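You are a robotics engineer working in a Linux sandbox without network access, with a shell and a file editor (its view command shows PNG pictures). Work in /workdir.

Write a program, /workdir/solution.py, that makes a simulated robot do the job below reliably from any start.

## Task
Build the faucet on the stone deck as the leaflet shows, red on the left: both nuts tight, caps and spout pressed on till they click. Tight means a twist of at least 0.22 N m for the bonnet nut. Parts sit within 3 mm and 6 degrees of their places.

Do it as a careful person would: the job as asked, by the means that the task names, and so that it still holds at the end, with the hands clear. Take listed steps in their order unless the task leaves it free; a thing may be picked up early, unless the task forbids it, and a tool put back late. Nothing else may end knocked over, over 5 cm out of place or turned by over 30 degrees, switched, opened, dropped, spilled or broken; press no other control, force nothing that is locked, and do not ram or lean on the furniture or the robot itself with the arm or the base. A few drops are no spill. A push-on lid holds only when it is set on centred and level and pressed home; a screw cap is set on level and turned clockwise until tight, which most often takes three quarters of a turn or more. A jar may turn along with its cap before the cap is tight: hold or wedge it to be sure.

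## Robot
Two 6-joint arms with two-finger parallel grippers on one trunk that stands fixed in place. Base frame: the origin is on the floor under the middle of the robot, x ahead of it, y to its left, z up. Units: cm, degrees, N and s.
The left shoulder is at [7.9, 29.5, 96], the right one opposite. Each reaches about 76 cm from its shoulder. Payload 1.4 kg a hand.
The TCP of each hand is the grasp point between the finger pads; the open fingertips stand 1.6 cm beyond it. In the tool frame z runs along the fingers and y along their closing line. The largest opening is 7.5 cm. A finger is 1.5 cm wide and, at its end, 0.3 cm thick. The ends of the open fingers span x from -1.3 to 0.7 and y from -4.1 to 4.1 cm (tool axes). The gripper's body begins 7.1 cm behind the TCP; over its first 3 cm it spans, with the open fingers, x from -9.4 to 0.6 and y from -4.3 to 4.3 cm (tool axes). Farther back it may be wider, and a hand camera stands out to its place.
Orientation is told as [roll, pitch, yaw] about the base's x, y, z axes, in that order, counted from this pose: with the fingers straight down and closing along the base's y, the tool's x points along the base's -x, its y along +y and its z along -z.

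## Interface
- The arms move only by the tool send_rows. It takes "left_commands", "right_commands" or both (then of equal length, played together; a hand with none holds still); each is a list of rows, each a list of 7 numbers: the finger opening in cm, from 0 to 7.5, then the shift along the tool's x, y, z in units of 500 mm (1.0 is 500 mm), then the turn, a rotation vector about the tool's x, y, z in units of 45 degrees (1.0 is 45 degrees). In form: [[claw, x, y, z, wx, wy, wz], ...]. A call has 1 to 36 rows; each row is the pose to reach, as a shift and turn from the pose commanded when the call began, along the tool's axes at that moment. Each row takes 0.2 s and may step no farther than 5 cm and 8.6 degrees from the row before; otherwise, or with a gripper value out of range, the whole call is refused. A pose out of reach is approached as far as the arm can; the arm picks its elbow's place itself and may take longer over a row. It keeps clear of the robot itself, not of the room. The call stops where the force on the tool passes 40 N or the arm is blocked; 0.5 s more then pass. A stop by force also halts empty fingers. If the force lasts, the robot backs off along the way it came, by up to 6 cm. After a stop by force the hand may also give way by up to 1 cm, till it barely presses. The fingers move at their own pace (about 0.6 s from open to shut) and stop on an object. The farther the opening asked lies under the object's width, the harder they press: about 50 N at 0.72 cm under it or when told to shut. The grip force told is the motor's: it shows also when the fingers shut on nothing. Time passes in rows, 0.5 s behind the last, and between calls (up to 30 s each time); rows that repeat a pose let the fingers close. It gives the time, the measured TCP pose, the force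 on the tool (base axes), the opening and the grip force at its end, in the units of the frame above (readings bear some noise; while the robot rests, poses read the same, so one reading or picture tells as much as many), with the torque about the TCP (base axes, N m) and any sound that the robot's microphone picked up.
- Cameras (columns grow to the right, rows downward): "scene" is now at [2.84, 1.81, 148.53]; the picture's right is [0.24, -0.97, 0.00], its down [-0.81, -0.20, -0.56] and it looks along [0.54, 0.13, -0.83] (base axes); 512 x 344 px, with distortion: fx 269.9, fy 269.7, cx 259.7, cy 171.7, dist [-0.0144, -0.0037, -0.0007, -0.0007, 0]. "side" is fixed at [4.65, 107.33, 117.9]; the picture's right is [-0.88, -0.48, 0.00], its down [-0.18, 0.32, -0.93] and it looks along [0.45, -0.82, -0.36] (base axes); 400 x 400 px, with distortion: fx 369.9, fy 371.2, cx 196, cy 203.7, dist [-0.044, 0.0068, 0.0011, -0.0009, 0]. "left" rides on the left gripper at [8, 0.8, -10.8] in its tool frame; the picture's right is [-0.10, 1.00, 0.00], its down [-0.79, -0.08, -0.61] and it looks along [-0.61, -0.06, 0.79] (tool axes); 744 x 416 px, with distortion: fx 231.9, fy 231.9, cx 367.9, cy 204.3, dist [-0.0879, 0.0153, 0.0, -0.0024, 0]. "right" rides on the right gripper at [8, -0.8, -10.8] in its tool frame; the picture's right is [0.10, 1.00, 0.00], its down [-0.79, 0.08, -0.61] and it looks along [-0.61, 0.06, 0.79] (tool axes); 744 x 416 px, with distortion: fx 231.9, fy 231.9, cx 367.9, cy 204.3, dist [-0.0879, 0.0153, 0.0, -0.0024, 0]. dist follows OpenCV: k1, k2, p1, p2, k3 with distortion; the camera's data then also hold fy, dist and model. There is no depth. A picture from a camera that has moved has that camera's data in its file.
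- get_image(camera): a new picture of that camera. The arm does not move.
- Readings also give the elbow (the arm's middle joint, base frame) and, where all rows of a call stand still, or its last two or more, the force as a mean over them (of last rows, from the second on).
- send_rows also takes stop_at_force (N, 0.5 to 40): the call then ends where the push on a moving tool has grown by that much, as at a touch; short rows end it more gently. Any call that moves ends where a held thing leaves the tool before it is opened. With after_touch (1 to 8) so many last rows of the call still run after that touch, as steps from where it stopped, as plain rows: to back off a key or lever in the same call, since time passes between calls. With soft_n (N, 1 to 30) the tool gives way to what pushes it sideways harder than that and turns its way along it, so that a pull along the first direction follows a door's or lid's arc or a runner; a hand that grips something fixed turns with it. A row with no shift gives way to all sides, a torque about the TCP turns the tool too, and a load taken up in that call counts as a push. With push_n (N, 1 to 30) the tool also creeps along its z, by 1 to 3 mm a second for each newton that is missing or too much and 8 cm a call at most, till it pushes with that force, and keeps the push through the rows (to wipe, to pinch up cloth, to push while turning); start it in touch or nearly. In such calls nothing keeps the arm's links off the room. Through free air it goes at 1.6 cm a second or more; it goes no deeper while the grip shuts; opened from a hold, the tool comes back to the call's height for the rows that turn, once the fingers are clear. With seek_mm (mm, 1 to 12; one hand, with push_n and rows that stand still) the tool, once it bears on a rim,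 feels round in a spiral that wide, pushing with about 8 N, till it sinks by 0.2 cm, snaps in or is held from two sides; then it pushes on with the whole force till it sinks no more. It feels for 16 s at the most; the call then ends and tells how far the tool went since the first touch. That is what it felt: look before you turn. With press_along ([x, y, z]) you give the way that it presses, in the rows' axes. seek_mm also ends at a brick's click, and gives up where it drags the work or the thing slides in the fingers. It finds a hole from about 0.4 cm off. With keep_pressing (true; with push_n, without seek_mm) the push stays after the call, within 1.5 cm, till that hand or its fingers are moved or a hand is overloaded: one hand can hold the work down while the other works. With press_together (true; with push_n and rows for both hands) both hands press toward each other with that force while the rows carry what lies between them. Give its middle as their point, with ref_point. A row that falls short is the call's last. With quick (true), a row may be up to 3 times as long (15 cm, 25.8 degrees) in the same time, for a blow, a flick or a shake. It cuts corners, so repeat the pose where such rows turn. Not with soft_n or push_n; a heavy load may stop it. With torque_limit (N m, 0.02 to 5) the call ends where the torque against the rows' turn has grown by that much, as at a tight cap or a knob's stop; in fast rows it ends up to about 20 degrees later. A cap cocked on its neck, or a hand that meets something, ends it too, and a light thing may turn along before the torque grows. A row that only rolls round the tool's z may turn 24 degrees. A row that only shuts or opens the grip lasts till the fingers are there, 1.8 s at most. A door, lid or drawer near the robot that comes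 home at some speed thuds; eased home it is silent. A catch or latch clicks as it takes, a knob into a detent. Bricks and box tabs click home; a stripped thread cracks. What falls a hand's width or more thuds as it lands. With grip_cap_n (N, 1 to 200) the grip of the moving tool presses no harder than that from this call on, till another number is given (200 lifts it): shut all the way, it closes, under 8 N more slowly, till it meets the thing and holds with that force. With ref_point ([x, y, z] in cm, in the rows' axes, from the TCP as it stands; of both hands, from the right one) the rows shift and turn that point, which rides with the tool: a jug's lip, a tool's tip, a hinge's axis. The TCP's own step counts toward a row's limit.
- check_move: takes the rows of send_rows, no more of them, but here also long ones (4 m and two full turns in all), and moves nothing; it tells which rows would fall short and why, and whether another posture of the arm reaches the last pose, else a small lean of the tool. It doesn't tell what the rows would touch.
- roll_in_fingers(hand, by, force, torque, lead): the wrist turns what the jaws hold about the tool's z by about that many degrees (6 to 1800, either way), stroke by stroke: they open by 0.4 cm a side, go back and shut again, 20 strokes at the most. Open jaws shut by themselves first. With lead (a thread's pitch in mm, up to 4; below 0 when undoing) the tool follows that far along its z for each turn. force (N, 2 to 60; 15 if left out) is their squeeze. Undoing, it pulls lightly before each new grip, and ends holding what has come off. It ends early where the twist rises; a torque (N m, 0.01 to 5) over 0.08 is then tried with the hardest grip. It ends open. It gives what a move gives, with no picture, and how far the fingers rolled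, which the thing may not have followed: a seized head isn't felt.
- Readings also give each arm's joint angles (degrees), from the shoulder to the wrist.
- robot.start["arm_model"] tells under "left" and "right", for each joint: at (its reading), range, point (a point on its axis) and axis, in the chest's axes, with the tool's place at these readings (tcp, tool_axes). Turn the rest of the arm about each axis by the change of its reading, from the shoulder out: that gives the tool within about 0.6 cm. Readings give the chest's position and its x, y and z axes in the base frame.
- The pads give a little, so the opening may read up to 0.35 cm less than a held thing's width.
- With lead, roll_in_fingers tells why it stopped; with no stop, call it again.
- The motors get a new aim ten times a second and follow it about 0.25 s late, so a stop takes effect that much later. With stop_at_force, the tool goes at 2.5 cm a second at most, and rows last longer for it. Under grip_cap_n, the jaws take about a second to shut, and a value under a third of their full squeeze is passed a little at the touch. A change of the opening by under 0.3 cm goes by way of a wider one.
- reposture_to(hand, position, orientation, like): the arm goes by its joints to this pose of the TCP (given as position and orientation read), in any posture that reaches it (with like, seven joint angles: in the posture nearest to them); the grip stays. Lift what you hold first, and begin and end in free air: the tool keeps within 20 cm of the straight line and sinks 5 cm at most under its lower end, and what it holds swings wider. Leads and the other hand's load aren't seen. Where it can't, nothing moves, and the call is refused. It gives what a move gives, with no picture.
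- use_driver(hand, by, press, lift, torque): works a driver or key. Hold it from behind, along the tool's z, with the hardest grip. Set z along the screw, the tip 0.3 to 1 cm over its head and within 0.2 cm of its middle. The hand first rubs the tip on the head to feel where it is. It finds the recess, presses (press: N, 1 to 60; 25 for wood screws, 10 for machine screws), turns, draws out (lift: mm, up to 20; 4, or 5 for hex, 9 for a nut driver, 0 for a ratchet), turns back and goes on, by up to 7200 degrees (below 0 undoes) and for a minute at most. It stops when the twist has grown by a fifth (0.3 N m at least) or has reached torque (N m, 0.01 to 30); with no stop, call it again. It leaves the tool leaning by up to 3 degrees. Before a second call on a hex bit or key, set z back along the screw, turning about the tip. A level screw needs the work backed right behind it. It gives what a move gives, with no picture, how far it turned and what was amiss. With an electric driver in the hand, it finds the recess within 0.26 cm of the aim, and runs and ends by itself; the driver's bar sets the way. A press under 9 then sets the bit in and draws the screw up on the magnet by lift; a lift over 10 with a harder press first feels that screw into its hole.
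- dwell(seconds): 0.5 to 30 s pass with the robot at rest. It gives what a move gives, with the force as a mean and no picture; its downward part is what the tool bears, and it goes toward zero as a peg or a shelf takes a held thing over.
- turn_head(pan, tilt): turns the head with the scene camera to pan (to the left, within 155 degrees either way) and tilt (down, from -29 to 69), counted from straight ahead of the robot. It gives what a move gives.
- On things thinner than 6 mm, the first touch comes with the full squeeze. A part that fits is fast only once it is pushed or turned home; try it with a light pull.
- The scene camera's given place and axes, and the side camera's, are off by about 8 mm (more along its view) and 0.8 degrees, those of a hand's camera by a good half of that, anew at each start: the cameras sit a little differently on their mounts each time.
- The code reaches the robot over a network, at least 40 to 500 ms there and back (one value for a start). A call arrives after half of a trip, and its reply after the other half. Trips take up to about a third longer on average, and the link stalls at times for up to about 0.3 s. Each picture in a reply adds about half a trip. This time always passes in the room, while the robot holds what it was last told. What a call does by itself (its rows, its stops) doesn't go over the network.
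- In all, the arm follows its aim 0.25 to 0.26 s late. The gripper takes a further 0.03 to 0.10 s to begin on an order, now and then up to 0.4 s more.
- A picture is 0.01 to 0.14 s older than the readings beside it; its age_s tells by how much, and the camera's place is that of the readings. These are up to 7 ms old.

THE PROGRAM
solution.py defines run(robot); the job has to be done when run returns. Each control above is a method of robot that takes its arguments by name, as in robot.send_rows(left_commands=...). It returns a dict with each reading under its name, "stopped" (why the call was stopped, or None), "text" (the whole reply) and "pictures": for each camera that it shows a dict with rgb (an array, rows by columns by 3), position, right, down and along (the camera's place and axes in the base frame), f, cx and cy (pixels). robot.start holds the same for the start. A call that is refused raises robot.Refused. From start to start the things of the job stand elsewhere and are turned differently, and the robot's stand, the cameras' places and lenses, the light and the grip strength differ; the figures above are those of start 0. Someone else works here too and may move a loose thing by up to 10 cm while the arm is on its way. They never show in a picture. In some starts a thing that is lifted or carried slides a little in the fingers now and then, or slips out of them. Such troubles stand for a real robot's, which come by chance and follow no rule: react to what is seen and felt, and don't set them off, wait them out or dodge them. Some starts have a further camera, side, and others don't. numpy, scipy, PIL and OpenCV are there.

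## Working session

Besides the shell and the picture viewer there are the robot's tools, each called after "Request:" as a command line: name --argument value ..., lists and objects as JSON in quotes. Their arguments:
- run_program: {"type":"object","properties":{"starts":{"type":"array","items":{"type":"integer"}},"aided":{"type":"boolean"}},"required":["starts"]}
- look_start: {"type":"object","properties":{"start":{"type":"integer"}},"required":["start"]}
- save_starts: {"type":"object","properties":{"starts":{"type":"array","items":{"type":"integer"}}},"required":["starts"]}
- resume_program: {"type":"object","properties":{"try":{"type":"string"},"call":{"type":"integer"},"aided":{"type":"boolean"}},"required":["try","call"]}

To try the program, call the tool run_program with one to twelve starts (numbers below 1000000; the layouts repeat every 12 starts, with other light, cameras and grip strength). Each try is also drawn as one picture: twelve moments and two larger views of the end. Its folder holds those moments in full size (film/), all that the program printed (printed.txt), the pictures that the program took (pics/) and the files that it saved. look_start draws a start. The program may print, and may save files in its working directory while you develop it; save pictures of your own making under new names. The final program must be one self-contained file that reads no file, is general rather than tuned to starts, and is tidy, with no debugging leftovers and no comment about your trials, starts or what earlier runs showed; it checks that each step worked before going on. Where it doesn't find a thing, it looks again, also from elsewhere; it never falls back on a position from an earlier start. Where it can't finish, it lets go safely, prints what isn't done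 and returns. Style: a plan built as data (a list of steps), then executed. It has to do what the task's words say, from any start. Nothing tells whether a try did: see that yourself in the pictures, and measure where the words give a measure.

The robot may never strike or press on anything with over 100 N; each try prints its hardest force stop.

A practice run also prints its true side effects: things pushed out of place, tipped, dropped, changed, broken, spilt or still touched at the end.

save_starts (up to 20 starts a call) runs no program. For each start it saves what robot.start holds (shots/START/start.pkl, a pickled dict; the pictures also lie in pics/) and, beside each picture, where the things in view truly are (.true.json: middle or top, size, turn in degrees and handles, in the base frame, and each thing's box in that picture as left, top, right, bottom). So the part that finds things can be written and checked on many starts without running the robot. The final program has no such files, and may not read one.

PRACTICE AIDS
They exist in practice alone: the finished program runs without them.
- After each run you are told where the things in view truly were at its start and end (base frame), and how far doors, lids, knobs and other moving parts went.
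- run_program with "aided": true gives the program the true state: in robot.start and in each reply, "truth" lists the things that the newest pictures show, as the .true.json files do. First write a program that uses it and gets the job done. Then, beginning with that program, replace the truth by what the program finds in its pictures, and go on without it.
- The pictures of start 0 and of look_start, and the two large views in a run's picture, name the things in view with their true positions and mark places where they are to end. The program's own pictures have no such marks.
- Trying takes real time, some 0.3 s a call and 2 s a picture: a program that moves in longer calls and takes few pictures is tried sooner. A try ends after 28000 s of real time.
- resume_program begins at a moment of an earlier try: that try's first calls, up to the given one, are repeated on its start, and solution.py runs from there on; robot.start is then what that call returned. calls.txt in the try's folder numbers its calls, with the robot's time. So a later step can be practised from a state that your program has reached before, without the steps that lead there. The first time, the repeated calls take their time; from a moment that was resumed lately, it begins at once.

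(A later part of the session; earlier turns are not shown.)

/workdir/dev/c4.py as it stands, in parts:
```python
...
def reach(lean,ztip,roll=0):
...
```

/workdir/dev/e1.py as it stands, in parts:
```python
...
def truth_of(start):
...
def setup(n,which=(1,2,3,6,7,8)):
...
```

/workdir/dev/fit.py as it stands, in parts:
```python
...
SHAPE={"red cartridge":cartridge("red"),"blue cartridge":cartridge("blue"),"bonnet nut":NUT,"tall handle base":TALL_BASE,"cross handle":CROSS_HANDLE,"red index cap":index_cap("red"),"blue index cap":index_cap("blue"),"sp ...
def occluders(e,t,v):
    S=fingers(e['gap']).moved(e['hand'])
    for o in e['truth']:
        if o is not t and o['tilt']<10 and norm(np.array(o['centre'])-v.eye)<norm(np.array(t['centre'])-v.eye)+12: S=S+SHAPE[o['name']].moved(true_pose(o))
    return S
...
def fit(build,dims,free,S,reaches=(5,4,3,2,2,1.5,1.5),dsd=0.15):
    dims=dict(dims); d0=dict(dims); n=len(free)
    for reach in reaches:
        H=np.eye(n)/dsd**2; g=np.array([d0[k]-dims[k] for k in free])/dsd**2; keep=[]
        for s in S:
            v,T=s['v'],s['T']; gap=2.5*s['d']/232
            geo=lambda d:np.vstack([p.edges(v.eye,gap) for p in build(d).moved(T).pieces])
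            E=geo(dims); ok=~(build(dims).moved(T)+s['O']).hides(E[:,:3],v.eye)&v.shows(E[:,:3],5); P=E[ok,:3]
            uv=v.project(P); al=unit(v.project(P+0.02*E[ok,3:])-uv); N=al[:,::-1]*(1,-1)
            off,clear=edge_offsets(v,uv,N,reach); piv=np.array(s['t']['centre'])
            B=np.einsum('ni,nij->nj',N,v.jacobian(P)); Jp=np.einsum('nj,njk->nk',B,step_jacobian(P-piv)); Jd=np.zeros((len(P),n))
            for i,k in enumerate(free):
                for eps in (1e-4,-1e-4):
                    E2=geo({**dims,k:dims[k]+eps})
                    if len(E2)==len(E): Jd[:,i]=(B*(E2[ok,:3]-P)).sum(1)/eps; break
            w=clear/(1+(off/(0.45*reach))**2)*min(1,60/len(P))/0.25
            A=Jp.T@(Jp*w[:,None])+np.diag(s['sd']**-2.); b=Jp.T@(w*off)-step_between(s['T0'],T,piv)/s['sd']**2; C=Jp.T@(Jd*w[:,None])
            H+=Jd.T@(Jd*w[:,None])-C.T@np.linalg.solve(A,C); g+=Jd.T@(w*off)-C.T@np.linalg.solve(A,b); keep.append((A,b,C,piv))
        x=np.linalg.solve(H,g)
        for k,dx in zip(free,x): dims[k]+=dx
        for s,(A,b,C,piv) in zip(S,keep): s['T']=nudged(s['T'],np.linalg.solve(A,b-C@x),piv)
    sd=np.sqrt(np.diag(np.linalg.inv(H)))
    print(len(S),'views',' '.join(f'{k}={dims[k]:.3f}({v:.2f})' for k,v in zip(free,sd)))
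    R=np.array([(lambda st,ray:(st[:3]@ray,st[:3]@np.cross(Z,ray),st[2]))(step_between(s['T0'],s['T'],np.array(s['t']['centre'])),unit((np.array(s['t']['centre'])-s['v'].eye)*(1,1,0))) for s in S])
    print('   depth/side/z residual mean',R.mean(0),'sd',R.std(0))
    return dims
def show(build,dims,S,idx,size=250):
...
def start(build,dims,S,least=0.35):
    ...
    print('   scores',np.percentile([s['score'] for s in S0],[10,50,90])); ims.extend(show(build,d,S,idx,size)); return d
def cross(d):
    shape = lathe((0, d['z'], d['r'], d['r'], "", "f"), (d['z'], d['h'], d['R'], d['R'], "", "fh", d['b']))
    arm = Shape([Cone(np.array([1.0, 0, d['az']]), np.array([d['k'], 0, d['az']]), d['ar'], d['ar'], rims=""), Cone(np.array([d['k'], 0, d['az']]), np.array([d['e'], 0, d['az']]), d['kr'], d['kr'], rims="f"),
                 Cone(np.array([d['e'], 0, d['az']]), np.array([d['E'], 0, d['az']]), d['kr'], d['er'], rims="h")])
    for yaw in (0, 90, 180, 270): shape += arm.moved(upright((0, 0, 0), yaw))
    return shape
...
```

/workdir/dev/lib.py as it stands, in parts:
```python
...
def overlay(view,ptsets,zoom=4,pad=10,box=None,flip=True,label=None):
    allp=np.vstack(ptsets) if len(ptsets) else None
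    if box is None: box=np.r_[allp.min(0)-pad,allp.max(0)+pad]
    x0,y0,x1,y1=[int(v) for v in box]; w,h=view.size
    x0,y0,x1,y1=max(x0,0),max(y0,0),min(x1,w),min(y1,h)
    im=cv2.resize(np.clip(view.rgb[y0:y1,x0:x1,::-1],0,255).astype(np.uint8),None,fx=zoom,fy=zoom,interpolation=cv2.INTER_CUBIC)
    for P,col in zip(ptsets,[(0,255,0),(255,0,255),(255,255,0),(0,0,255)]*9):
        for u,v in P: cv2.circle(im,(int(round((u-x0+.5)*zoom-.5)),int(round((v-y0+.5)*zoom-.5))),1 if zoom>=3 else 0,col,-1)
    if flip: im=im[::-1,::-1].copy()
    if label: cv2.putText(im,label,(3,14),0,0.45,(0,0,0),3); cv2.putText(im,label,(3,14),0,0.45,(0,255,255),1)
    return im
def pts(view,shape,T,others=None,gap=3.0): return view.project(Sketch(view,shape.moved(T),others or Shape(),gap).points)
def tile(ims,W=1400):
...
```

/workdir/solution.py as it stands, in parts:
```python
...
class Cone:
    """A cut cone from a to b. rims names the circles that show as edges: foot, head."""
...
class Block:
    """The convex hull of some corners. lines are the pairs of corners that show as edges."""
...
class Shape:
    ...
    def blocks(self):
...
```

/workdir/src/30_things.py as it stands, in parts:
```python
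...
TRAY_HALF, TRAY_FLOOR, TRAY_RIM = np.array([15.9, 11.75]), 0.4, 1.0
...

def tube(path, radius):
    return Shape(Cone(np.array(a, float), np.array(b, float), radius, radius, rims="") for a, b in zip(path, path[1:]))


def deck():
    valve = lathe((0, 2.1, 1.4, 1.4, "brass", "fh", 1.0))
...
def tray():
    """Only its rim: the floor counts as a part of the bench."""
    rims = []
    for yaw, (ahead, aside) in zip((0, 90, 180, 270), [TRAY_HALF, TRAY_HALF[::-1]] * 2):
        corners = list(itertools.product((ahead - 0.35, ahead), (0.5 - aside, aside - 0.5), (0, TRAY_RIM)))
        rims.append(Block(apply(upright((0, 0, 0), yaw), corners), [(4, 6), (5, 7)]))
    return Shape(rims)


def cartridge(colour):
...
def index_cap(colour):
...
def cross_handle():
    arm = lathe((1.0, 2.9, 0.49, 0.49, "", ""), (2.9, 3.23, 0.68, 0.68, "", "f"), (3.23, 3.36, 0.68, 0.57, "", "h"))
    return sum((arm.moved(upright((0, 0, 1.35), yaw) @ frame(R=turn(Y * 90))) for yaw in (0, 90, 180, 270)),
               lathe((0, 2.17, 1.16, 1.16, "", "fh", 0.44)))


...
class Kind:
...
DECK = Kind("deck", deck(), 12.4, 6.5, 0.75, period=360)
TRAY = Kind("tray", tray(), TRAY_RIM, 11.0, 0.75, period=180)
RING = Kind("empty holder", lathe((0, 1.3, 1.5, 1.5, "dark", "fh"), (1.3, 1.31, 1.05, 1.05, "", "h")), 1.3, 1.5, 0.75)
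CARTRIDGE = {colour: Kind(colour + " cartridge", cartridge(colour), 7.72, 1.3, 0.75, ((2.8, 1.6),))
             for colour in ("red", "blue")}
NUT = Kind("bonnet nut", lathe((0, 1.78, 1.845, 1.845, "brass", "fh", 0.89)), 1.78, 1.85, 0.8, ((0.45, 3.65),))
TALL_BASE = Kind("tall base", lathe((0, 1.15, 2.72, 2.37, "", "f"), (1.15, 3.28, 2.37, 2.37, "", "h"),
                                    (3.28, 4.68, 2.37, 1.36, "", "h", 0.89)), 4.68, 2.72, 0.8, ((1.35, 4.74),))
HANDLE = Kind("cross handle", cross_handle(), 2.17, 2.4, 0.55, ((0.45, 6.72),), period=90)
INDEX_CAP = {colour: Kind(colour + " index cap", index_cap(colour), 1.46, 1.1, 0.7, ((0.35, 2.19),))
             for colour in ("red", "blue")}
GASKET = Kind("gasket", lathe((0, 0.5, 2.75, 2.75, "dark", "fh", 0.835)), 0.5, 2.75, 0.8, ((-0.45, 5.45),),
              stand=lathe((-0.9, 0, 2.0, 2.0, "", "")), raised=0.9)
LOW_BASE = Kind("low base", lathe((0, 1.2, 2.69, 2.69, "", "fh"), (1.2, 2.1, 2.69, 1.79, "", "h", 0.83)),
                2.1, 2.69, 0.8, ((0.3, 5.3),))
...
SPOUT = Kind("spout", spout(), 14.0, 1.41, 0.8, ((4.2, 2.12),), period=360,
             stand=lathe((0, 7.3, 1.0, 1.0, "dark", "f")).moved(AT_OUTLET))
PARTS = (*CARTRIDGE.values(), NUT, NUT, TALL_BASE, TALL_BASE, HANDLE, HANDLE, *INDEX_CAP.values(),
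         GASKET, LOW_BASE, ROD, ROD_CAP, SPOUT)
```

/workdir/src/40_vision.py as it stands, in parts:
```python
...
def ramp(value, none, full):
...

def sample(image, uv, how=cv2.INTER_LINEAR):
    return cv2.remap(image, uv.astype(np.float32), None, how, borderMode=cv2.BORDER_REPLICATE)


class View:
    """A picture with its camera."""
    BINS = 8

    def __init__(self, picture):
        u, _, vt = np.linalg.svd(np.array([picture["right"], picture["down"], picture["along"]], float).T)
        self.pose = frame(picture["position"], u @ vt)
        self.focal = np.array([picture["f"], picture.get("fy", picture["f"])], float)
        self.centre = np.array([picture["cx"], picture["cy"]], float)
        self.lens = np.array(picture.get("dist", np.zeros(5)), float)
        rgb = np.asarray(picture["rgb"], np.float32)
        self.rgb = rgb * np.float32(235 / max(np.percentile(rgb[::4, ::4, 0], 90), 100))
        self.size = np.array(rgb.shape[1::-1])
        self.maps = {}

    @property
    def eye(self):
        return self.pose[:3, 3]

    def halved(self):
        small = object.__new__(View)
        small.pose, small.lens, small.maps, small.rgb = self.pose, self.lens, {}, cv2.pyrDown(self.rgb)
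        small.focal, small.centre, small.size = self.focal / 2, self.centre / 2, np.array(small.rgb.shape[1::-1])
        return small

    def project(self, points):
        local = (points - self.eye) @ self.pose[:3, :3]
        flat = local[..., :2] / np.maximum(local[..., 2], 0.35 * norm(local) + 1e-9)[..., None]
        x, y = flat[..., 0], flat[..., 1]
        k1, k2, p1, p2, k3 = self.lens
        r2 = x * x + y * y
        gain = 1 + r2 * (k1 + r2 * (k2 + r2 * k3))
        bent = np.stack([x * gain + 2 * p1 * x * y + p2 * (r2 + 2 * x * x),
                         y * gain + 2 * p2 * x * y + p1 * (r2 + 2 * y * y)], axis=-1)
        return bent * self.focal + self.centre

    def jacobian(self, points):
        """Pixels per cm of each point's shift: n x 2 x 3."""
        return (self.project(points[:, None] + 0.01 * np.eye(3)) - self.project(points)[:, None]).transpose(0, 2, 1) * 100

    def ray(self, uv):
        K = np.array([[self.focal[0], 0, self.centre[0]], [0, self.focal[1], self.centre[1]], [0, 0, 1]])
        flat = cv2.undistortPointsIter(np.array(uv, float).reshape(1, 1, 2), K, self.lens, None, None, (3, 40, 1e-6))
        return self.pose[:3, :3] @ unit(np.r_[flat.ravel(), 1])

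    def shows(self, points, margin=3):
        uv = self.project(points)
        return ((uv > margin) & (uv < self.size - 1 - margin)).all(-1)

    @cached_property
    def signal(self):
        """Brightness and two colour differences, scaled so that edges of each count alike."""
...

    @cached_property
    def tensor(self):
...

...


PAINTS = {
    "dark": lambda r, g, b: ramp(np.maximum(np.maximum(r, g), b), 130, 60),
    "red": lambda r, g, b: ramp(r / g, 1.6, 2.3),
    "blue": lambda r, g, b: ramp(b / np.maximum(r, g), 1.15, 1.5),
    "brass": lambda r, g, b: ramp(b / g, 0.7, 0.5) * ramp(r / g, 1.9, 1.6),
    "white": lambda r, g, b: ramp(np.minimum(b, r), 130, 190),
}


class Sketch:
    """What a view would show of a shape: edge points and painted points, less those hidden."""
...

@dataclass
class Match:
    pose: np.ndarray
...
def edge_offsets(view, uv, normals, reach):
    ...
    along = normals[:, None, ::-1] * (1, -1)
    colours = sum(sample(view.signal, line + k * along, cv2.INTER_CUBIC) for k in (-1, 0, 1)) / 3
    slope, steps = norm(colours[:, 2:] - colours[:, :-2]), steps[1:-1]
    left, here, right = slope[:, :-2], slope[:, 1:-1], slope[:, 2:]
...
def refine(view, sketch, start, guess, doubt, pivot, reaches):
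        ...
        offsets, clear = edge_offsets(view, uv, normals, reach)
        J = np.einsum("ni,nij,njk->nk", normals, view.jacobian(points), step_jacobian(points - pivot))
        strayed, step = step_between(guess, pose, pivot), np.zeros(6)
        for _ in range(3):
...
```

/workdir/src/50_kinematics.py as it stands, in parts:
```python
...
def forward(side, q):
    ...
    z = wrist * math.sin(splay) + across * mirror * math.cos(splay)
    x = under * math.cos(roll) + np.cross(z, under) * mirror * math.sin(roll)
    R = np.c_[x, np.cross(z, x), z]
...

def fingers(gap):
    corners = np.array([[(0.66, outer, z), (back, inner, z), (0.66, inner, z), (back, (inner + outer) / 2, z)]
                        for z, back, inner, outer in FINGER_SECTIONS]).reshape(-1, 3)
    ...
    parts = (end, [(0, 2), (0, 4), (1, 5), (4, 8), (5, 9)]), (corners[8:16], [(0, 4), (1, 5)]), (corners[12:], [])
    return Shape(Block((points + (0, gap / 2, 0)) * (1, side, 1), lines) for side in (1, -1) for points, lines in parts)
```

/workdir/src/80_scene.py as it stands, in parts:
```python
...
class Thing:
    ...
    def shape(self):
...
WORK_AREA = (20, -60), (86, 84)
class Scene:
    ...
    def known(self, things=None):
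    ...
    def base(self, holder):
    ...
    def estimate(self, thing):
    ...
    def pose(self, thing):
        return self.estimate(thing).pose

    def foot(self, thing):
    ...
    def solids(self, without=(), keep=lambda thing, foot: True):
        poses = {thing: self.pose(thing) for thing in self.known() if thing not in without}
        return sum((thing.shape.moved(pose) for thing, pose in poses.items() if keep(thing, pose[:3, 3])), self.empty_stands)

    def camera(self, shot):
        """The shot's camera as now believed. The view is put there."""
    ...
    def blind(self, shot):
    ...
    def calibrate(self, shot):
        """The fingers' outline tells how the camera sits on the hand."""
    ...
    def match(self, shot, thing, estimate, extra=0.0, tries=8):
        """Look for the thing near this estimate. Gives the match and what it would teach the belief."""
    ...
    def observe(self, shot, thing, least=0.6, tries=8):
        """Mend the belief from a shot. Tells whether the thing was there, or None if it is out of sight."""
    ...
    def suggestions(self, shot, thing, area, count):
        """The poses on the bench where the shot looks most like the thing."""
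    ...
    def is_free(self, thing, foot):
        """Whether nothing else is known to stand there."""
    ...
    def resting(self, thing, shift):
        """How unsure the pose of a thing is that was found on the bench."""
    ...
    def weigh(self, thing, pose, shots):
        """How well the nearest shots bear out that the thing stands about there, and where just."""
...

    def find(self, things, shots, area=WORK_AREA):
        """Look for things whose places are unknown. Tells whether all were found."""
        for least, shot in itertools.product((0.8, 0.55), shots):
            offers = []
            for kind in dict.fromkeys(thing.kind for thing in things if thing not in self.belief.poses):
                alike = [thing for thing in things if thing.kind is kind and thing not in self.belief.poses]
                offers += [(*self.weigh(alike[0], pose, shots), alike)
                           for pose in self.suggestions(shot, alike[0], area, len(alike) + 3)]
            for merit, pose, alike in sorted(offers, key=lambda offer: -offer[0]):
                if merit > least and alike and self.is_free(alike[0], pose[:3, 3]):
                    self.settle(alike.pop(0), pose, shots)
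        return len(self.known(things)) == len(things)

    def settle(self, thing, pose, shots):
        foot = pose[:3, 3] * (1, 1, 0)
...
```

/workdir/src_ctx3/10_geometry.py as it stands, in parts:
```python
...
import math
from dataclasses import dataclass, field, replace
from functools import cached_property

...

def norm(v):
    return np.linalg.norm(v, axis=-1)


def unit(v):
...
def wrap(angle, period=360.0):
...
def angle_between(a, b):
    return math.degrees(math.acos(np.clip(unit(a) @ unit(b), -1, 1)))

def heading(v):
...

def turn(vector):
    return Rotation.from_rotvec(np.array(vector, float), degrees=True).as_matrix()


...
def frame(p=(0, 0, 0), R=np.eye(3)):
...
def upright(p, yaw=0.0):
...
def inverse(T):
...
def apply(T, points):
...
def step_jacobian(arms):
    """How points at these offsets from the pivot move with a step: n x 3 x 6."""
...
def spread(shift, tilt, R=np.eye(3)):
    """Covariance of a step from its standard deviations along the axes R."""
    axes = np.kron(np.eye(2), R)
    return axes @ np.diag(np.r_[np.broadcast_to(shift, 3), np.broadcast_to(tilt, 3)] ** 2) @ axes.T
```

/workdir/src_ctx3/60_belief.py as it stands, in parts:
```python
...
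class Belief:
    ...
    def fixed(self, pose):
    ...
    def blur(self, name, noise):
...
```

```bash
cd /workdir && python3 - <<'EOF'
p='/workdir/src/10_geometry.py'; s=open(p).read()
s=s.replace('''def norm(v):
    return np.linalg.norm(v, axis=-1)
''','''def dot(a, b):
    return np.einsum("...i,...i", a, b)


def cross(a, b):
    return a[..., [1, 2, 0]] * b[..., [2, 0, 1]] - a[..., [2, 0, 1]] * b[..., [1, 2, 0]]


def norm(v):
    return np.sqrt(dot(v, v))
''').replace('np.cross','cross').replace('''    axes = np.kron(np.eye(2), R)
    return axes @ np.diag(np.r_[np.broadcast_to(shift, 3), np.broadcast_to(tilt, 3)] ** 2) @ axes.T
''','''    cov = np.zeros((6, 6))
    cov[:3, :3], cov[3:, 3:] = R * np.square(shift) @ R.T, R * np.square(tilt) @ R.T
    return cov
''').replace('''    return math.degrees(math.acos(np.clip(unit(a) @ unit(b), -1, 1)))''','''    return math.degrees(math.atan2(norm(cross(a, b)), a @ b))''').replace('''def turn(vector):
    return Rotation.from_rotvec(np.array(vector, float), degrees=True).as_matrix()
''','''def turn(vector):
    return cv2.Rodrigues(np.radians(np.array(vector, float)))[0]
''').replace("from dataclasses import dataclass, field, replace","from dataclasses import dataclass").replace("import cached_property","import cached_property, lru_cache")
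open(p,'w').write(s)
for f in ('50_kinematics','60_belief','70_arm'):
    p=f'/workdir/src/{f}.py'; s=open(p).read().replace('np.cross','cross'); open(p,'w').write(s)
p='/workdir/src/50_kinematics.py'; s=open(p).read()
s=s.replace('''def fingers(gap):
''','''@lru_cache(64)
def fingers(gap):
''').replace('''    return Shape(Block((points + (0, gap / 2, 0)) * (1, side, 1), lines) for side in (1, -1) for points, lines in parts)''','''    return joined([block((points + (0, gap / 2, 0)) * (1, side, 1), lines) for side in (1, -1) for points, lines in parts])''')
open(p,'w').write(s)
p='/workdir/src/30_things.py'; s=open(p).read()
s=s.replace('''def tube(path, radius):
    return Shape(Cone(np.array(a, float), np.array(b, float), radius, radius, rims="") for a, b in zip(path, path[1:]))


''','').replace("rims.append(Block(","rims.append(block(").replace("return Shape(rims)","return joined(rims)").replace('''    return sum((arm.moved(upright((0, 0, 1.35), yaw) @ frame(R=turn(Y * 90))) for yaw in (0, 90, 180, 270)),
               lathe((0, 2.17, 1.16, 1.16, "", "fh", 0.44)))''','''    arms = [arm.moved(upright((0, 0, 1.35), yaw) @ frame(R=turn(Y * 90))) for yaw in (0, 90, 180, 270)]
    return lathe((0, 2.17, 1.16, 1.16, "", "fh", 0.44)) + joined(arms)''')
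open(p,'w').write(s)
p='/workdir/src/80_scene.py'; s=open(p).read()
s=s.replace('''        return sum((thing.shape.moved(pose) for thing, pose in poses.items() if keep(thing, pose[:3, 3])), self.empty_stands)''','''        return joined([self.empty_stands] + [thing.shape.moved(pose) for thing, pose in poses.items() if keep(thing, pose[:3, 3])])''')
s=s.replace('''        return self.estimate(thing).pose
''','''        pose = self.belief.poses[thing]
        return pose if thing.holder is None else self.base(thing.holder).pose @ pose
''')
a=s.index('    def find('); b=s.index('    def settle')
s=s[:a]+'''    def find(self, things, shots, area=WORK_AREA):
        """Look for things whose places are unknown. Tells whether all were found."""
        missing = {kind: [thing for thing in things if thing.kind is kind and thing not in self.belief.poses]
                   for kind in (thing.kind for thing in things)}
        offers = []
        for shot in shots:
            offers += [(*self.weigh(alike[0], pose, shots), alike) for alike in missing.values() if alike
                       for pose in self.suggestions(shot, alike[0], area, len(alike) + 3)]
            for merit, pose, alike in sorted(offers, key=lambda offer: -offer[0]):
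                if merit > (0.55 if shot is shots[-1] else 0.75) and alike and self.is_free(alike[0], pose[:3, 3]):
                    self.settle(alike.pop(0), pose, shots)
        return not any(missing.values())

'''+s[b:]
open(p,'w').write(s)

p='/workdir/src/40_vision.py'; s=open(p).read()
a=s.index('class View:'); b=s.index('@dataclass\nclass Match')
s=s[:a]+'''class View:
    """A picture with its camera."""
    BINS, MARGIN = 8, 72

    def __init__(self, picture):
        u, _, vt = np.linalg.svd(np.array([picture["right"], picture["down"], picture["along"]], float).T)
        self.pose = frame(picture["position"], u @ vt)
        self.focal = np.array([picture["f"], picture.get("fy", picture["f"])], float)
        self.centre = np.array([picture["cx"], picture["cy"]], float)
        self.lens = [float(k) for k in picture.get("dist", np.zeros(5))]
        self.rgb = np.asarray(picture["rgb"], np.uint8)
        self.size = np.array(self.rgb.shape[1::-1])

    def halved(self):
        small = object.__new__(View)
        small.pose, small.lens, small.rgb = self.pose, self.lens, cv2.pyrDown(self.rgb)
        small.focal, small.centre, small.size = self.focal / 2, self.centre / 2, np.array(small.rgb.shape[1::-1])
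        return small

    @property
    def eye(self):
        return self.pose[:3, 3]

    def project(self, points):
        local = (points - self.eye) @ self.pose[:3, :3]
        flat = (local[..., 0] + 1j * local[..., 1]) / np.maximum(local[..., 2], 0.35 * norm(local) + 1e-9)
        k1, k2, p1, p2, k3 = self.lens
        r2, skew = abs(flat) ** 2, complex(p2, p1)
        bent = flat * (1 + r2 * (k1 + r2 * (k2 + r2 * k3)) + skew.conjugate() * flat) + 2 * skew * r2
        return np.asarray(bent)[..., None].view(float) * self.focal + self.centre

    def jacobian(self, points):
        """Pixels per cm of each point's shift: n x 2 x 3."""
        uv = self.project(points[:, None] + 0.01 * np.eye(4, 3))
        return (uv[:, :3] - uv[:, 3:]).transpose(0, 2, 1) * 100

    def shows(self, points, margin=3):
        uv = self.project(points)
        return ((uv > margin) & (uv < self.size - 1 - margin)).all(-1)

    def exposed(self):
        return self.rgb * np.float32(235 / max(np.percentile(self.rgb[::4, ::4, 0], 90), 100))

    @cached_property
    def signal(self):
        """Brightness and two colour differences, scaled so that edges of each count alike."""
        return cv2.transform(np.sqrt(self.exposed() + 20), 22 * np.array([[0.33, 0.34, 0.33], [1, -1, 0], [0.45, 0.45, -0.9]]))

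    @cached_property
    def maps(self):
        """How well each pixel shows an edge across each direction, then each paint: 0 to 255."""
        smooth = cv2.GaussianBlur(self.signal, (0, 0), 0.6)
        gx, gy = (cv2.Sobel(smooth, cv2.CV_32F, *order, scale=0.125) for order in ((1, 0), (0, 1)))
        xx, xy, yy = (cv2.transform(a * b, np.ones((1, 3))) for a, b in ((gx, gx), (gx, gy), (gy, gy)))
        strength, even, odd = np.sqrt(xx + yy), xx - yy, 2 * xy
        scale = 1 / ((cv2.magnitude(even, odd) * strength + 1e-3) * (strength + 2.5 + 0.6 * cv2.blur(strength, (9, 9))))
        maps = [np.maximum(even * math.cos(phi) + odd * math.sin(phi), 0) ** 2 * scale
                for phi in np.arange(self.BINS) * 2 * math.pi / self.BINS]
        colours = cv2.split(cv2.GaussianBlur(self.exposed(), (0, 0), 0.6) + np.float32(8))
        maps += [paint(*colours) for paint in PAINTS.values()]
        return np.array([np.pad(cv2.convertScaleAbs(image, alpha=255), self.MARGIN) for image in maps])


class Sketch:
    """What a view would show of a shape: edge points and painted points, less those hidden."""

    def __init__(self, view, shape, others=Shape(), gap_px=3.0):
        points, directions = shape.edges(view.eye, gap_px / view.focal[0])
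        patches, paints = shape.patches(view.eye)
        spots, count = np.vstack([points, patches]), len(points)
        own = ~shape.hides(spots, view.eye)
        shown = own & view.shows(spots)
        shown[shown] = ~others.hides(spots[shown], view.eye)
        self.share = shown[:count].sum() / max(own[:count].sum(), 1)
        self.points, self.directions = points[shown[:count]], directions[shown[:count]]
        painted = {paint: patches[shown[count:] & (paints == paint)] for paint in set(paints)}
        self.painted = {paint: spots for paint, spots in painted.items() if len(spots) >= 3}

    def trace(self, view, move):
        """The edge points after the move: in space, in the picture, and their normals there."""
        points, ahead = apply(move, [self.points, self.points + 0.02 * self.directions])
        uv, onward = view.project(np.array([points, ahead]))
        return points, uv, unit(onward - uv)[:, ::-1] * (1, -1)

    def scores(self, view, move, reach):
        """How well the sketch matches when it is moved and then slid by up to reach pixels."""
        _, uv, normals = self.trace(view, move)
        groups = [(np.round(np.arctan2(normals[:, 1], normals[:, 0]) / np.pi * view.BINS) % view.BINS, uv, 1.0)]
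        for paint, points in self.painted.items():
            weight = 0.35 / len(self.painted)
            groups.append((view.BINS + paint, view.project(apply(move, points)), weight))
            if paint != DARK:
                hull = cv2.convexHull(uv.astype(np.float32))[:, 0]
                groups.append((view.BINS + paint, hull + 2.5 * unit(hull - hull.mean(0)), -weight))
        layers = np.concatenate([np.zeros(len(spots)) + layer for layer, spots, _ in groups]).astype(int)
        weights = np.concatenate([np.full(len(spots), weight / len(spots) / 255, np.float32) for _, spots, weight in groups])
        u, v = (np.vstack([spots for _, spots, _ in groups]).round().clip(0, view.size - 1) + view.MARGIN - reach).astype(int).T
        side = 2 * reach[1] + 1, 2 * reach[0] + 1
        windows = np.lib.stride_tricks.sliding_window_view(view.maps, side, axis=(1, 2))
        return (weights @ windows[layers, v, u].reshape(len(u), -1).astype(np.float32)).reshape(side)


'''+s[b:]
s=s.replace('''def sample(image''','''PAINTS = {
    DARK: lambda r, g, b: ramp(np.maximum(np.maximum(r, g), b), 130, 60),
    RED: lambda r, g, b: ramp(r / g, 1.6, 2.3),
    BLUE: lambda r, g, b: ramp(b / np.maximum(r, g), 1.15, 1.5),
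    BRASS: lambda r, g, b: ramp(b / g, 0.7, 0.5) * ramp(r / g, 1.9, 1.6),
    WHITE: lambda r, g, b: ramp(np.minimum(b, r), 130, 190),
}


def sample(image''',1)
s=s.replace('''    colours = sum(sample(view.signal, line + k * along, cv2.INTER_CUBIC) for k in (-1, 0, 1)) / 3
''','''    lines = np.vstack([line - along, line, line + along])
    colours = sample(view.signal, lines, cv2.INTER_CUBIC).reshape(3, *line.shape[:2], 3).sum(0) / 3
''').replace('''        J = np.einsum("ni,nij,njk->nk", normals, view.jacobian(points), step_jacobian(points - pivot))
''','''        J = (normals[:, None] @ view.jacobian(points) @ step_jacobian(points - pivot))[:, 0]
''')
open(p,'w').write(s)
p='/workdir/src/30_things.py'; s=open(p).read()
s=s.replace('"brass"','BRASS').replace('"dark"','DARK').replace('"white"','WHITE').replace(', "", "',', BARE, "')
s=s.replace('''CARTRIDGE = {colour: Kind(colour + " cartridge", cartridge(colour), 7.72, 1.3, 0.75, ((2.8, 1.6),))
             for colour in ("red", "blue")}''','''RED_CARTRIDGE = Kind("red cartridge", cartridge(RED), 7.72, 1.3, 0.75, ((2.8, 1.6),))
BLUE_CARTRIDGE = Kind("blue cartridge", cartridge(BLUE), 7.72, 1.3, 0.75, ((2.8, 1.6),))''').replace('''INDEX_CAP = {colour: Kind(colour + " index cap", index_cap(colour), 1.46, 1.1, 0.7, ((0.35, 2.19),))
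             for colour in ("red", "blue")}''','''RED_CAP = Kind("red index cap", index_cap(RED), 1.46, 1.1, 0.7, ((0.35, 2.19),))
BLUE_CAP = Kind("blue index cap", index_cap(BLUE), 1.46, 1.1, 0.7, ((0.35, 2.19),))''').replace("*CARTRIDGE.values()","RED_CARTRIDGE, BLUE_CARTRIDGE").replace("*INDEX_CAP.values()","RED_CAP, BLUE_CAP")
open(p,'w').write(s)
EOF
cat > src/20_shapes.py <<'EOF'


# ----------------------------------------------------------------------------------------------
# Shapes: cones and convex blocks, for finding things in pictures and for keeping clear of them.
# ----------------------------------------------------------------------------------------------

BARE, DARK, RED, BLUE, BRASS, WHITE = range(-1, 5)


def dealt(counts):
    """For items that are to get so many points each: each point's item, and its share of the way along it."""
    counts = counts.astype(int)
    item = np.repeat(np.arange(len(counts)), counts)
    return item, ((np.arange(len(item)) - (np.cumsum(counts) - counts)[item] + 0.5) / counts[item])[:, None]


class Shape:
    """cones: rows of foot, axis, length, radius at the foot, slope, paint, whether the foot's and the head's
    rims show as edges, bore. blocks: the planes of each. lines: the ends of the blocks' edges that show."""

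    def __init__(self, cones=(), blocks=(), lines=()):
        self.cones, self.blocks, self.lines = np.reshape(cones, (-1, 13)), list(blocks), np.reshape(lines, (-1, 2, 3))
        self.foot, self.axis = self.cones[:, :3], self.cones[:, 3:6]
        self.length, self.radius, self.slope, self.paint, self.foot_rim, self.head_rim, self.bore = self.cones[:, 6:].T

    def __add__(self, other):
        return joined([self, other])

    def moved(self, T):
        cones = np.hstack([apply(T, self.foot), self.axis @ T[:3, :3].T, self.cones[:, 6:]])
        back = inverse(T) if self.blocks else None
        return Shape(cones, [planes @ back for planes in self.blocks], apply(T, self.lines))

    @cached_property
    def planes(self):
        return np.vstack(self.blocks), np.cumsum([0] + [len(planes) for planes in self.blocks[:-1]])

    def facing(self, eye):
        """For each cone the direction across its axis toward the eye, and the one across both."""
        side = unit(cross(self.axis, eye - self.foot + (1e-5, 2e-5, 3e-5)))
        return cross(side, self.axis), side

    def edges(self, eye, angle):
        """Points on the rims, outlines and lines, about that angle (radians) apart, and the edges' directions."""
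        front, side = self.facing(eye)
        gap = angle * norm(eye - self.foot)
        head, head_radius = self.foot + self.length[:, None] * self.axis, self.radius + self.slope * self.length
        radii = np.array([self.radius * self.foot_rim, head_radius * self.head_rim, self.bore])
        rim, share = dealt(((radii > 0) * 2 * np.maximum(3, np.round(np.pi * radii / gap))).ravel())
        cone, cos, sin = rim % max(len(gap), 1), np.cos(2 * np.pi * share), np.sin(2 * np.pi * share)
        points = [np.vstack([self.foot, head, head])[rim] + radii.ravel()[rim, None] * (cos * front[cone] + sin * side[cone])]
        directions = [cos * side[cone] - sin * front[cone]]

        c = (self.radius + self.slope * dot(eye - self.foot, self.axis)) / np.maximum(dot(eye - self.foot, front), 1e-6)
        cone, share = dealt((abs(c) < 0.98) * np.round(self.length / gap))
        for sign in (-1, 1):
            radial = c[cone, None] * front[cone] + sign * np.sqrt(1 - c[cone, None] ** 2) * side[cone]
            directions.append(self.axis[cone] + self.slope[cone, None] * radial)
            points.append(self.foot[cone] + self.radius[cone, None] * radial + share * self.length[cone, None] * directions[-1])

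        along = self.lines[:, 1] - self.lines[:, 0]
        line, share = dealt(np.maximum(1, np.round(norm(along) / norm(eye - self.lines.mean(1)) / angle / 3)))
        return np.vstack(points + [self.lines[line, 0] + share * along[line]]), unit(np.vstack(directions + [along[line]]))

    def patches(self, eye):
        """Points on the painted surfaces that face the eye and in the bores that it looks into, and their paints."""
        front, side = self.facing(eye)
        share = np.repeat([0.3, 0.7, 1.0, 1.0], [3, 3, 6, 6])
        phi = np.concatenate([[-0.6, 0.0, 0.6] * 2, np.arange(12) * np.pi / 3])[:, None]
        height = np.outer(self.length, share)
        radius = self.radius[:, None] + self.slope[:, None] * height
        radius[:, 6:12], radius[:, 12:] = (radius[:, 6:12] + self.bore[:, None]) / 2, 0.4 * self.bore[:, None]
        points = (self.foot[:, None] + height[..., None] * self.axis[:, None]
                  + radius[..., None] * (np.cos(phi) * front[:, None] + np.sin(phi) * side[:, None]))
        looked_into = (self.bore > 0) & (dot(unit(eye - points[:, -1]), self.axis) > 0.2)
        paints = np.repeat(np.array([self.paint, np.where(looked_into, DARK, BARE)]).T, [12, 6], axis=1).astype(int)
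        return points[paints != BARE], paints[paints != BARE]

    def distance(self, points):
        """Roughly how far each point lies outside the shape."""
        h = points @ self.axis.T - dot(self.foot, self.axis)
        r2 = dot(points, points)[..., None] - 2 * points @ self.foot.T + dot(self.foot, self.foot) - h * h
        across = np.sqrt(np.maximum(r2, 0)) - self.radius - self.slope * np.clip(h, 0, self.length)
        along = np.maximum(-h, h - self.length)
        gap = np.where((across > 0) & (along > 0), np.hypot(across, along), np.maximum(across, along)).min(-1, initial=99.0)
        if self.blocks:
            planes, starts = self.planes
            gap = np.minimum(gap, np.maximum.reduceat(points @ planes[:, :3].T + planes[:, 3], starts, axis=-1).min(-1))
        return gap

    def hides(self, points, eye, skin=0.015):
        """Which of the points the shape hides from the eye."""
        ray, hidden = eye - points, np.zeros(len(points), bool)
        if len(self.cones):
            h, dh = points @ self.axis.T - dot(self.foot, self.axis), ray @ self.axis.T + 1e-9
            enters, leaves = (skin - h) / dh, (self.length - skin - h) / dh
            t0, t1 = np.maximum(np.minimum(enters, leaves), 0), np.minimum(np.maximum(enters, leaves), 1)
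            r, dr = self.radius - skin + self.slope * h, self.slope * dh
            a = dot(ray, ray)[:, None] - dh * dh - dr * dr
            b = dot(points, ray)[:, None] - ray @ self.foot.T - h * dh - r * dr
            c = dot(points, points)[:, None] - 2 * points @ self.foot.T + dot(self.foot, self.foot) - h * h - r * r
            t = np.array([t0, t1, np.minimum(np.maximum(-b / np.maximum(a, 1e-9), t0), t1)])
            hidden = ((((a * t + 2 * b) * t + c).min(0) < 0) & (t0 < t1)).any(1)
        if self.blocks and len(points):
            planes, starts = self.planes
            rate = ray @ planes[:, :3].T + 1e-9
            t = -(points @ planes[:, :3].T + planes[:, 3] + skin) / rate
            enters = np.maximum.reduceat(np.where(rate < 0, np.maximum(t, 0), 0), starts, axis=1)
            hidden |= (enters < np.minimum.reduceat(np.where(rate > 0, np.minimum(t, 1), 1), starts, axis=1)).any(1)
        return hidden


def joined(shapes):
    return Shape(np.vstack([shape.cones for shape in shapes]), [planes for shape in shapes for planes in shape.blocks],
                 np.vstack([shape.lines for shape in shapes]))


def cone(a, b, ra, rb, paint=BARE, rims="", bore=0.0):
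    """A cut cone from a to b. rims names the circles that show as edges: f for the foot's, h for the head's."""
    along = np.subtract(b, a)
    return Shape([*a, *unit(along), norm(along), ra, (rb - ra) / norm(along), paint, "f" in rims, "h" in rims, bore])


def lathe(*rows):
    """A turned part from rows of (from z, to z, radius there, radius here, paint, rims, bore)."""
    return joined([cone(Z * z0, Z * z1, *rest) for z0, z1, *rest in rows])


def tube(path, radius):
    return joined([cone(a, b, radius, radius) for a, b in zip(path, path[1:])])


def block(corners, lines=()):
    """The convex hull of the corners. lines are the pairs of them that show as edges."""
    corners = np.array(corners, float)
    return Shape(blocks=[np.unique(ConvexHull(corners).equations.round(5), axis=0)], lines=[corners[list(pair)] for pair in lines])


def box(lo, hi, shown=False):
    lines = [(i, i | bit) for i in range(8) for bit in (1, 2, 4) if shown and not i & bit]
    return block(list(itertools.product(*zip(lo, hi))), lines)
EOF
sed -i 's/np.clip(view.rgb\[y0:y1,x0:x1,::-1\],0,255)/np.clip(view.exposed()[y0:y1,x0:x1,::-1],0,255)/' dev/lib.py
cd dev; timeout 300 python3 e1.py 0 1
```

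```text
0 cpu 1.8 1.0 9.2 12.5 TTTTTF med 0.18 cross handle 2.43/-31.2
1 cpu 1.3 0.5 8.8 30.0 TTFTTT med 0.15 MISSING blue cartridge; MISSING bonnet nut; tall base 25.43/0.0; cross handle 92.60/12.6; MISSING cross handle; spout 0.51/0.9
```

```bash
cd /workdir/dev && cat > e2.py <<'EOF'
from e1 import *
n=int(sys.argv[1])
sc,head,shots,arms=setup(n)
sc.find([sc.deck],[head],((35,-20),(80,50)))
for s in shots: sc.calibrate(s)
for s in shots: print('deck',round(sc.match(s,sc.deck,sc.estimate(sc.deck),tries=40)[0].score,2),sc.observe(s,sc.deck,0.7,40),end='; ')
print()
for p in sc.suggestions(head,sc.trays[0],WORK_AREA,4): 
    m,P=sc.weigh(sc.trays[0],p,[head]+shots); print(p[:3,3],heading(p[:3,0]),round(m,2),P[:3,3],heading(P[:3,0]))
sc.find(sc.trays,[head]+shots)
ims=[]
for s in [head]+shots:
    sc.camera(s); v=s.view
    print([ (round(m.score,2),round(m.share,2)) for m in [sc.match(s,t,sc.estimate(t))[0] for t in sc.known(sc.trays)]])
    P=[pts(v,t.shape,sc.pose(t),sc.blind(s),1.5) for t in sc.known()]
    if s is head or s in (shots[0],shots[3]): ims.append(overlay(v,[p for p in P if len(p)],2,10,flip=s is not head))
cv2.imwrite('/workdir/v/e2.png',tile(ims,1500))
EOF
python3 e2.py 1
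```

```text
deck 0.79 True; deck 0.74 True; deck 0.14 False; deck 0.64 True; deck 0.61 True; deck 0.68 True; 
[ 55.  -15.2  74. ] 0.0 0.56 [ 54.47 -15.01  74.31] 1.5893276502387528
[52.2 51.3 74. ] 0.0 0.76 [51.19 51.19 74.08] 0.26068306736635105
[45.2 12.8 74. ] 90.0 0.67 [45.59 11.92 74.29] 92.22579614902975
[ 72.5 -56.5  74. ] 0.0 0.46 [ 72.24 -56.14  73.8 ] 1.7033212851884743
[(np.float64(0.63), np.float64(1.0)), (np.float64(0.47), np.float64(0.81))]
[(np.float64(0.59), np.float64(0.91)), (np.float64(0.4), np.float64(0.73))]
[(np.float64(0.59), np.float64(0.62)), (np.float64(0.47), np.float64(0.73))]
[(np.float64(0.36), np.float64(0.23)), (0.0, 0.0)]
[(np.float64(0.56), np.float64(0.35)), (np.float64(0.53), np.float64(0.85))]
[(np.float64(0.51), np.float64(0.5)), (np.float64(0.55), np.float64(0.78))]
[(np.float64(0.52), np.float64(0.7)), (np.float64(0.56), np.float64(0.61))]
```

View /workdir/v/e2.png

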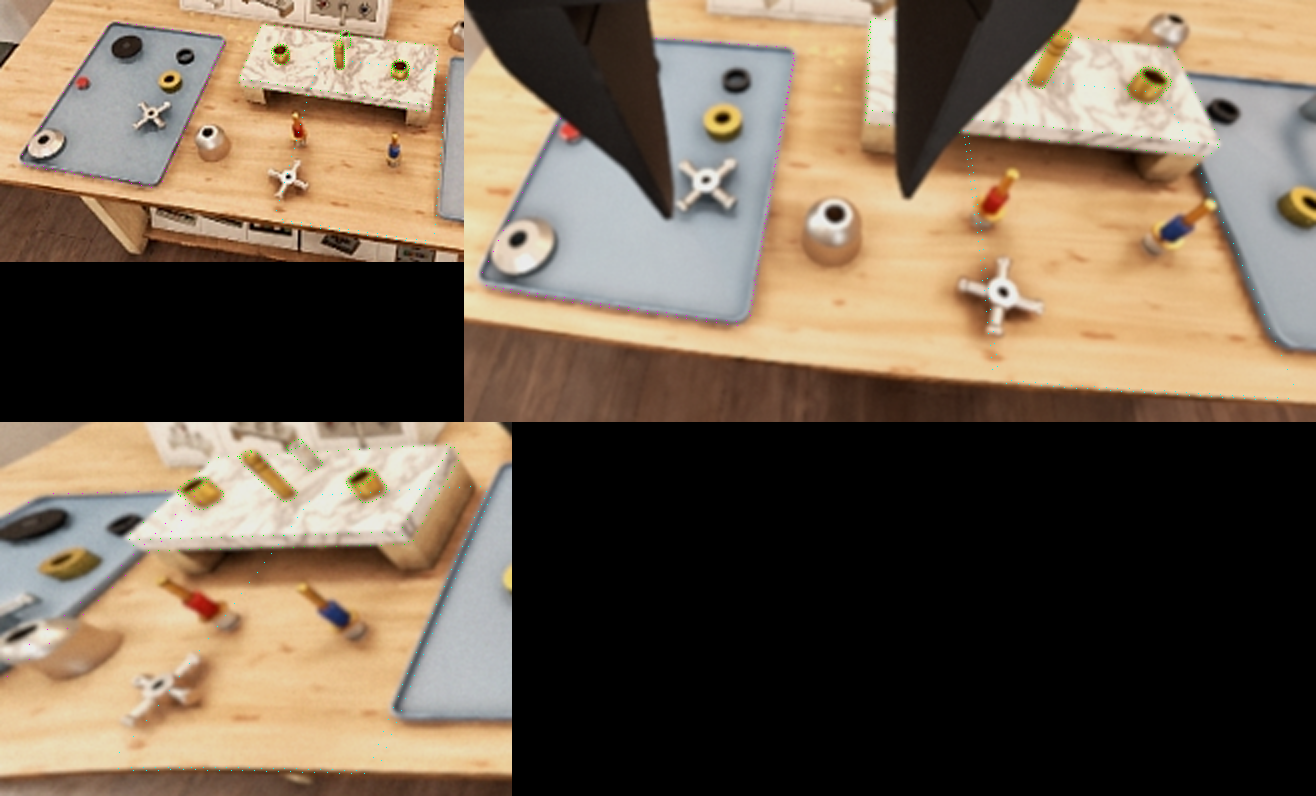

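```bash
cd /workdir && python3 - <<'EOF'
p='/workdir/src/20_shapes.py'; s=open(p).read()
s=s.replace("BARE, DARK, RED, BLUE, BRASS, WHITE = range(-1, 5)","BARE, DARK, RED, BLUE, BRASS, WHITE, SKY = range(-1, 6)")
s=s.replace('''lines: the ends of the blocks' edges that show."""''','''lines: the ends of the blocks' edges that show.
    marks: rows of a point and the paint there."""''')
s=s.replace('''lines=()):
        self.cones, self.blocks, self.lines = np.reshape(cones, (-1, 13)), list(blocks), np.reshape(lines, (-1, 2, 3))
''','''lines=(), marks=()):
        self.cones, self.blocks = np.reshape(cones, (-1, 13)), list(blocks)
        self.lines, self.marks = np.reshape(lines, (-1, 2, 3)), np.reshape(marks, (-1, 4))
''')
s=s.replace('''        return Shape(cones, [planes @ back for planes in self.blocks], apply(T, self.lines))''','''        marks = np.hstack([apply(T, self.marks[:, :3]), self.marks[:, 3:]])
        return Shape(cones, [planes @ back for planes in self.blocks], apply(T, self.lines), marks)''')
s=s.replace('''axis=1).astype(int)
        return points[paints != BARE], paints[paints != BARE]''','''axis=1)
        return np.vstack([points[paints != BARE], self.marks[:, :3]]), np.append(paints[paints != BARE], self.marks[:, 3])''')
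s=s.replace('''np.vstack([shape.lines for shape in shapes]))''','''np.vstack([shape.lines for shape in shapes]), np.vstack([shape.marks for shape in shapes]))''')
s+='''

def painted(half, height, paint):
    """Marks all over a level rectangle."""
    return Shape(marks=[(*half * share, height, paint) for share in itertools.product((-0.8, -0.3, 0.3, 0.8), repeat=2)])
'''
open(p,'w').write(s)
p='/workdir/src/40_vision.py'; s=open(p).read()
s=s.replace('''130, 190),
}''','''130, 190),
    SKY: lambda r, g, b: ramp(b / r, 0.92, 1.08),
}''')
open(p,'w').write(s)
p='/workdir/src/30_things.py'; s=open(p).read()
s=s.replace("return joined(rims)","return joined(rims) + painted(TRAY_HALF, TRAY_FLOOR, SKY)")
open(p,'w').write(s)
s=open('dev/fit.py').read()
s=s.replace('''geo=lambda d:np.vstack([p.edges(v.eye,gap) for p in build(d).moved(T).pieces])''','''geo=lambda d:np.hstack(build(d).moved(T).edges(v.eye,2.5/232))''')
a=s.index('SHAPE='); b=s.index('def occluders')
s=s[:a]+'''SHAPE={k.name:k.shape for k in PARTS}; SHAPE.update({'faucet deck':DECK.shape,'tall handle base':TALL_BASE.shape,'spout gasket':GASKET.shape,'low spout base':LOW_BASE.shape,'gooseneck spout':SPOUT.shape})
'''+s[b:s.index('def cross(d)')]
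open('dev/fit.py','w').write(s)
EOF
cd dev; cat > e3.py <<'EOF'
from e1 import *
import fit
S=[];R=[]
for n in (0,1,2,4,6,9):
    sc,head,shots,arms=setup(n,(1,2,3,4,5,6,7,8,9,10))
    sc.find([sc.deck],[head],((35,-20),(80,50)))
    for s in shots: sc.calibrate(s)
    for s in shots: sc.observe(s,sc.deck,0.7,40)
    sc.find(sc.trays,[head]); sc.find(sc.rings,[head,shots[0],shots[5]])
    print(n,[(sc.foot(t),round(heading(sc.pose(t)[:3,0]))) for t in sc.known(sc.trays)],[sc.foot(t) for t in sc.known(sc.rings)])
    for s in shots:
        sc.camera(s)
        for t in sc.known(sc.trays+sc.rings):
            T=sc.pose(t); O=sc.blind(s)+sc.deck.shape.moved(sc.pose(sc.deck)); d=norm(T[:3,3]-s.view.eye)
            if Sketch(s.view,t.shape.moved(T),O).share>0.65 and d<(48 if t.kind is TRAY else 36):
                import copy
                (S if t.kind is TRAY else R).append(dict(e=dict(id=str(n)),v=copy.copy(s.view),t=dict(centre=T[:3,3]),T0=T,T=T,O=O,d=d,sd=np.r_[0.5,0.5,0.15,0.3,0.3,1.0]))
def trayb(d):
    rims=[]
    for yaw,(ahead,aside) in zip((0,90,180,270),[(d['a'],d['b']),(d['b'],d['a'])]*2):
        corners=list(itertools.product((ahead-d['t'],ahead),(1-aside,aside-1),(0,d['h'])))
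        corners[4]=(ahead-d['u'],1-aside,0);corners[6]=(ahead-d['u'],aside-1,0)
        rims.append(block(apply(upright((0,0,0),yaw),corners),[(4,6),(5,7)]))
    return joined(rims)
d=dict(a=15.9,b=11.75,t=0.35,h=1.0,u=0.0)
S=fit.start(trayb,d,S,0.3); d=fit.fit(trayb,d,['a','b','h','u'],S,(4,3,2,2,1.5),0.3); S=fit.start(trayb,d,S,0.3); print([round(s['score'],2) for s in S])
ims=fit.show(trayb,d,S,(0,),700)
ringb=lambda d:lathe((0,d['h'],d['r'],d['r'],DARK,'fh'),(d['h'],d['h']+0.01,d['b'],d['b'],BARE,'h'))
d=dict(h=1.3,r=1.5,b=1.05)
R=fit.start(ringb,d,R,0.3); d=fit.fit(ringb,d,list(d),R,(3,2,2,1.5),0.3); R=fit.start(ringb,d,R,0.3); print([round(s['score'],2) for s in R])
ims+=fit.show(ringb,d,R,(0,1),200)
cv2.imwrite('/workdir/v/e3.png',tile(ims,1500))
EOF
python3 e3.py 2>&1 | sed 's/np.float64//g'
```

```text
0 [(array([49.15, 59.16, 74.  ]), 1), (array([50.35, -4.68, 74.  ]), 1)] [array([60.28,  1.44, 74.39]), array([59.2 , 53.39, 74.39])]
1 [(array([51.42, 51.6 , 74.  ]), 1), (array([ 54.58, -14.78,  74.01]), 1)] [array([64.42, -8.62, 74.28]), array([61.26, 45.63, 74.44])]
2 [(array([48.31, 51.5 , 74.  ]), 0), (array([ 49.5 , -15.83,  74.  ]), 0)] [array([59.37, -9.98, 74.28]), array([58.23, 45.62, 74.37])]
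Traceback (most recent call last):
  File "/workdir/dev/e3.py", line 8, in <module>
    for s in shots: sc.observe(s,sc.deck,0.7,40)
                    ~~~~~~~~~~^^^^^^^^^^^^^^^^^^
  File "/workdir/src/80_scene.py", line 123, in observe
    match, lesson = self.match(shot, thing, self.estimate(thing), tries=tries)
                                            ~~~~~~~~~~~~~^^^^^^^
  File "/workdir/src/80_scene.py", line 53, in estimate
    return self.base(thing.holder) @ self.belief.frame(thing)
                                     ~~~~~~~~~~~~~~~~~^^^^^^^
  File "/workdir/src/60_belief.py", line 47, in frame
    return Estimate(self.poses[name], carry(frame(self.poses[name][:3, 3])) @ self.pick(name))
                    ~~~~~~~~~~^^^^^^
KeyError: Thing(kind=Kind(name='deck', shape=<lib.Shape object at 0x7fe769759190>, height=12.4, radius=6.5, plain=0.75, holds=(), period=360, stand=<lib.Shape object at 0x7fe769f57b60>, raised=0.0), holder=None, on_stand=True, fitted=False)
```

View /workdir/v/e3.png

```text
The path /workdir/v/e3.png does not exist. Please provide a valid path.
```

```bash
cd /workdir/dev; cat > e4.py <<'EOF'
from e1 import *
for n in range(12):
    sc,head,shots,arms=setup(n); T=[T for name,T in truth_of(n) if name=='deck'][0]; t0=time.process_time()
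    out=[]
    for p in sc.suggestions(head,sc.deck,((35,-20),(80,50)),3):
        for flip in (0,180):
            m,_=sc.match(head,sc.deck,sc.belief.fixed(p@upright((0,0,0),flip)),sc.resting(sc.deck,0.8),12); P=m.pose
            out.append(f"{m.score:.2f}({norm(P[:3,3]-T[:3,3]):.0f},{wrap(heading(P[:3,0])-heading(T[:3,0])):.0f})")
    print(n,out,round(time.process_time()-t0,1))
EOF
python3 e4.py
```

```text
0 ['0.67(1,-1)', '0.56(2,-180)', '0.36(19,23)', '0.38(20,-156)', '0.41(9,-1)', '0.38(11,180)'] 1.0
1 ['0.71(1,-0)', '0.59(2,-180)', '0.37(11,-179)', '0.38(10,1)', '0.31(41,82)', '0.30(43,-98)'] 0.9
2 ['0.73(1,1)', '0.63(3,-179)', '0.44(10,0)', '0.43(11,-177)', '0.36(19,-149)', '0.35(17,30)'] 1.0
3 ['0.37(10,-179)', '0.40(8,-1)', '0.67(2,-1)', '0.54(2,-179)', '0.32(14,-30)', '0.35(16,149)'] 0.7
4 ['0.33(19,176)', '0.36(19,2)', '0.30(15,-100)', '0.27(13,80)', '0.32(11,176)', '0.38(9,1)'] 0.8
5 ['0.68(3,0)', '0.55(3,-179)', '0.31(26,31)', '0.32(27,-152)', '0.39(17,-149)', '0.29(15,31)'] 0.7
6 ['0.63(2,0)', '0.49(2,-180)', '0.47(10,-179)', '0.47(8,1)', '0.38(17,-158)', '0.38(15,21)'] 0.9
7 ['0.76(1,0)', '0.59(3,-179)', '0.38(9,1)', '0.37(11,-179)', '0.33(15,27)', '0.33(17,-152)'] 1.0
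8 ['0.62(3,-0)', '0.40(3,-176)', '0.38(20,4)', '0.33(20,-175)', '0.28(33,91)', '0.28(33,-83)'] 0.9
9 ['0.41(12,-177)', '0.36(12,5)', '0.39(39,2)', '0.37(41,-176)', '0.38(32,-4)', '0.34(34,176)'] 0.7
10 ['0.65(1,0)', '0.49(1,-179)', '0.41(19,-6)', '0.36(20,174)', '0.31(9,-173)', '0.32(9,2)'] 0.9
11 ['0.70(2,0)', '0.63(2,-179)', '0.35(19,-137)', '0.36(17,43)', '0.36(25,131)', '0.36(26,-47)'] 1.1
```

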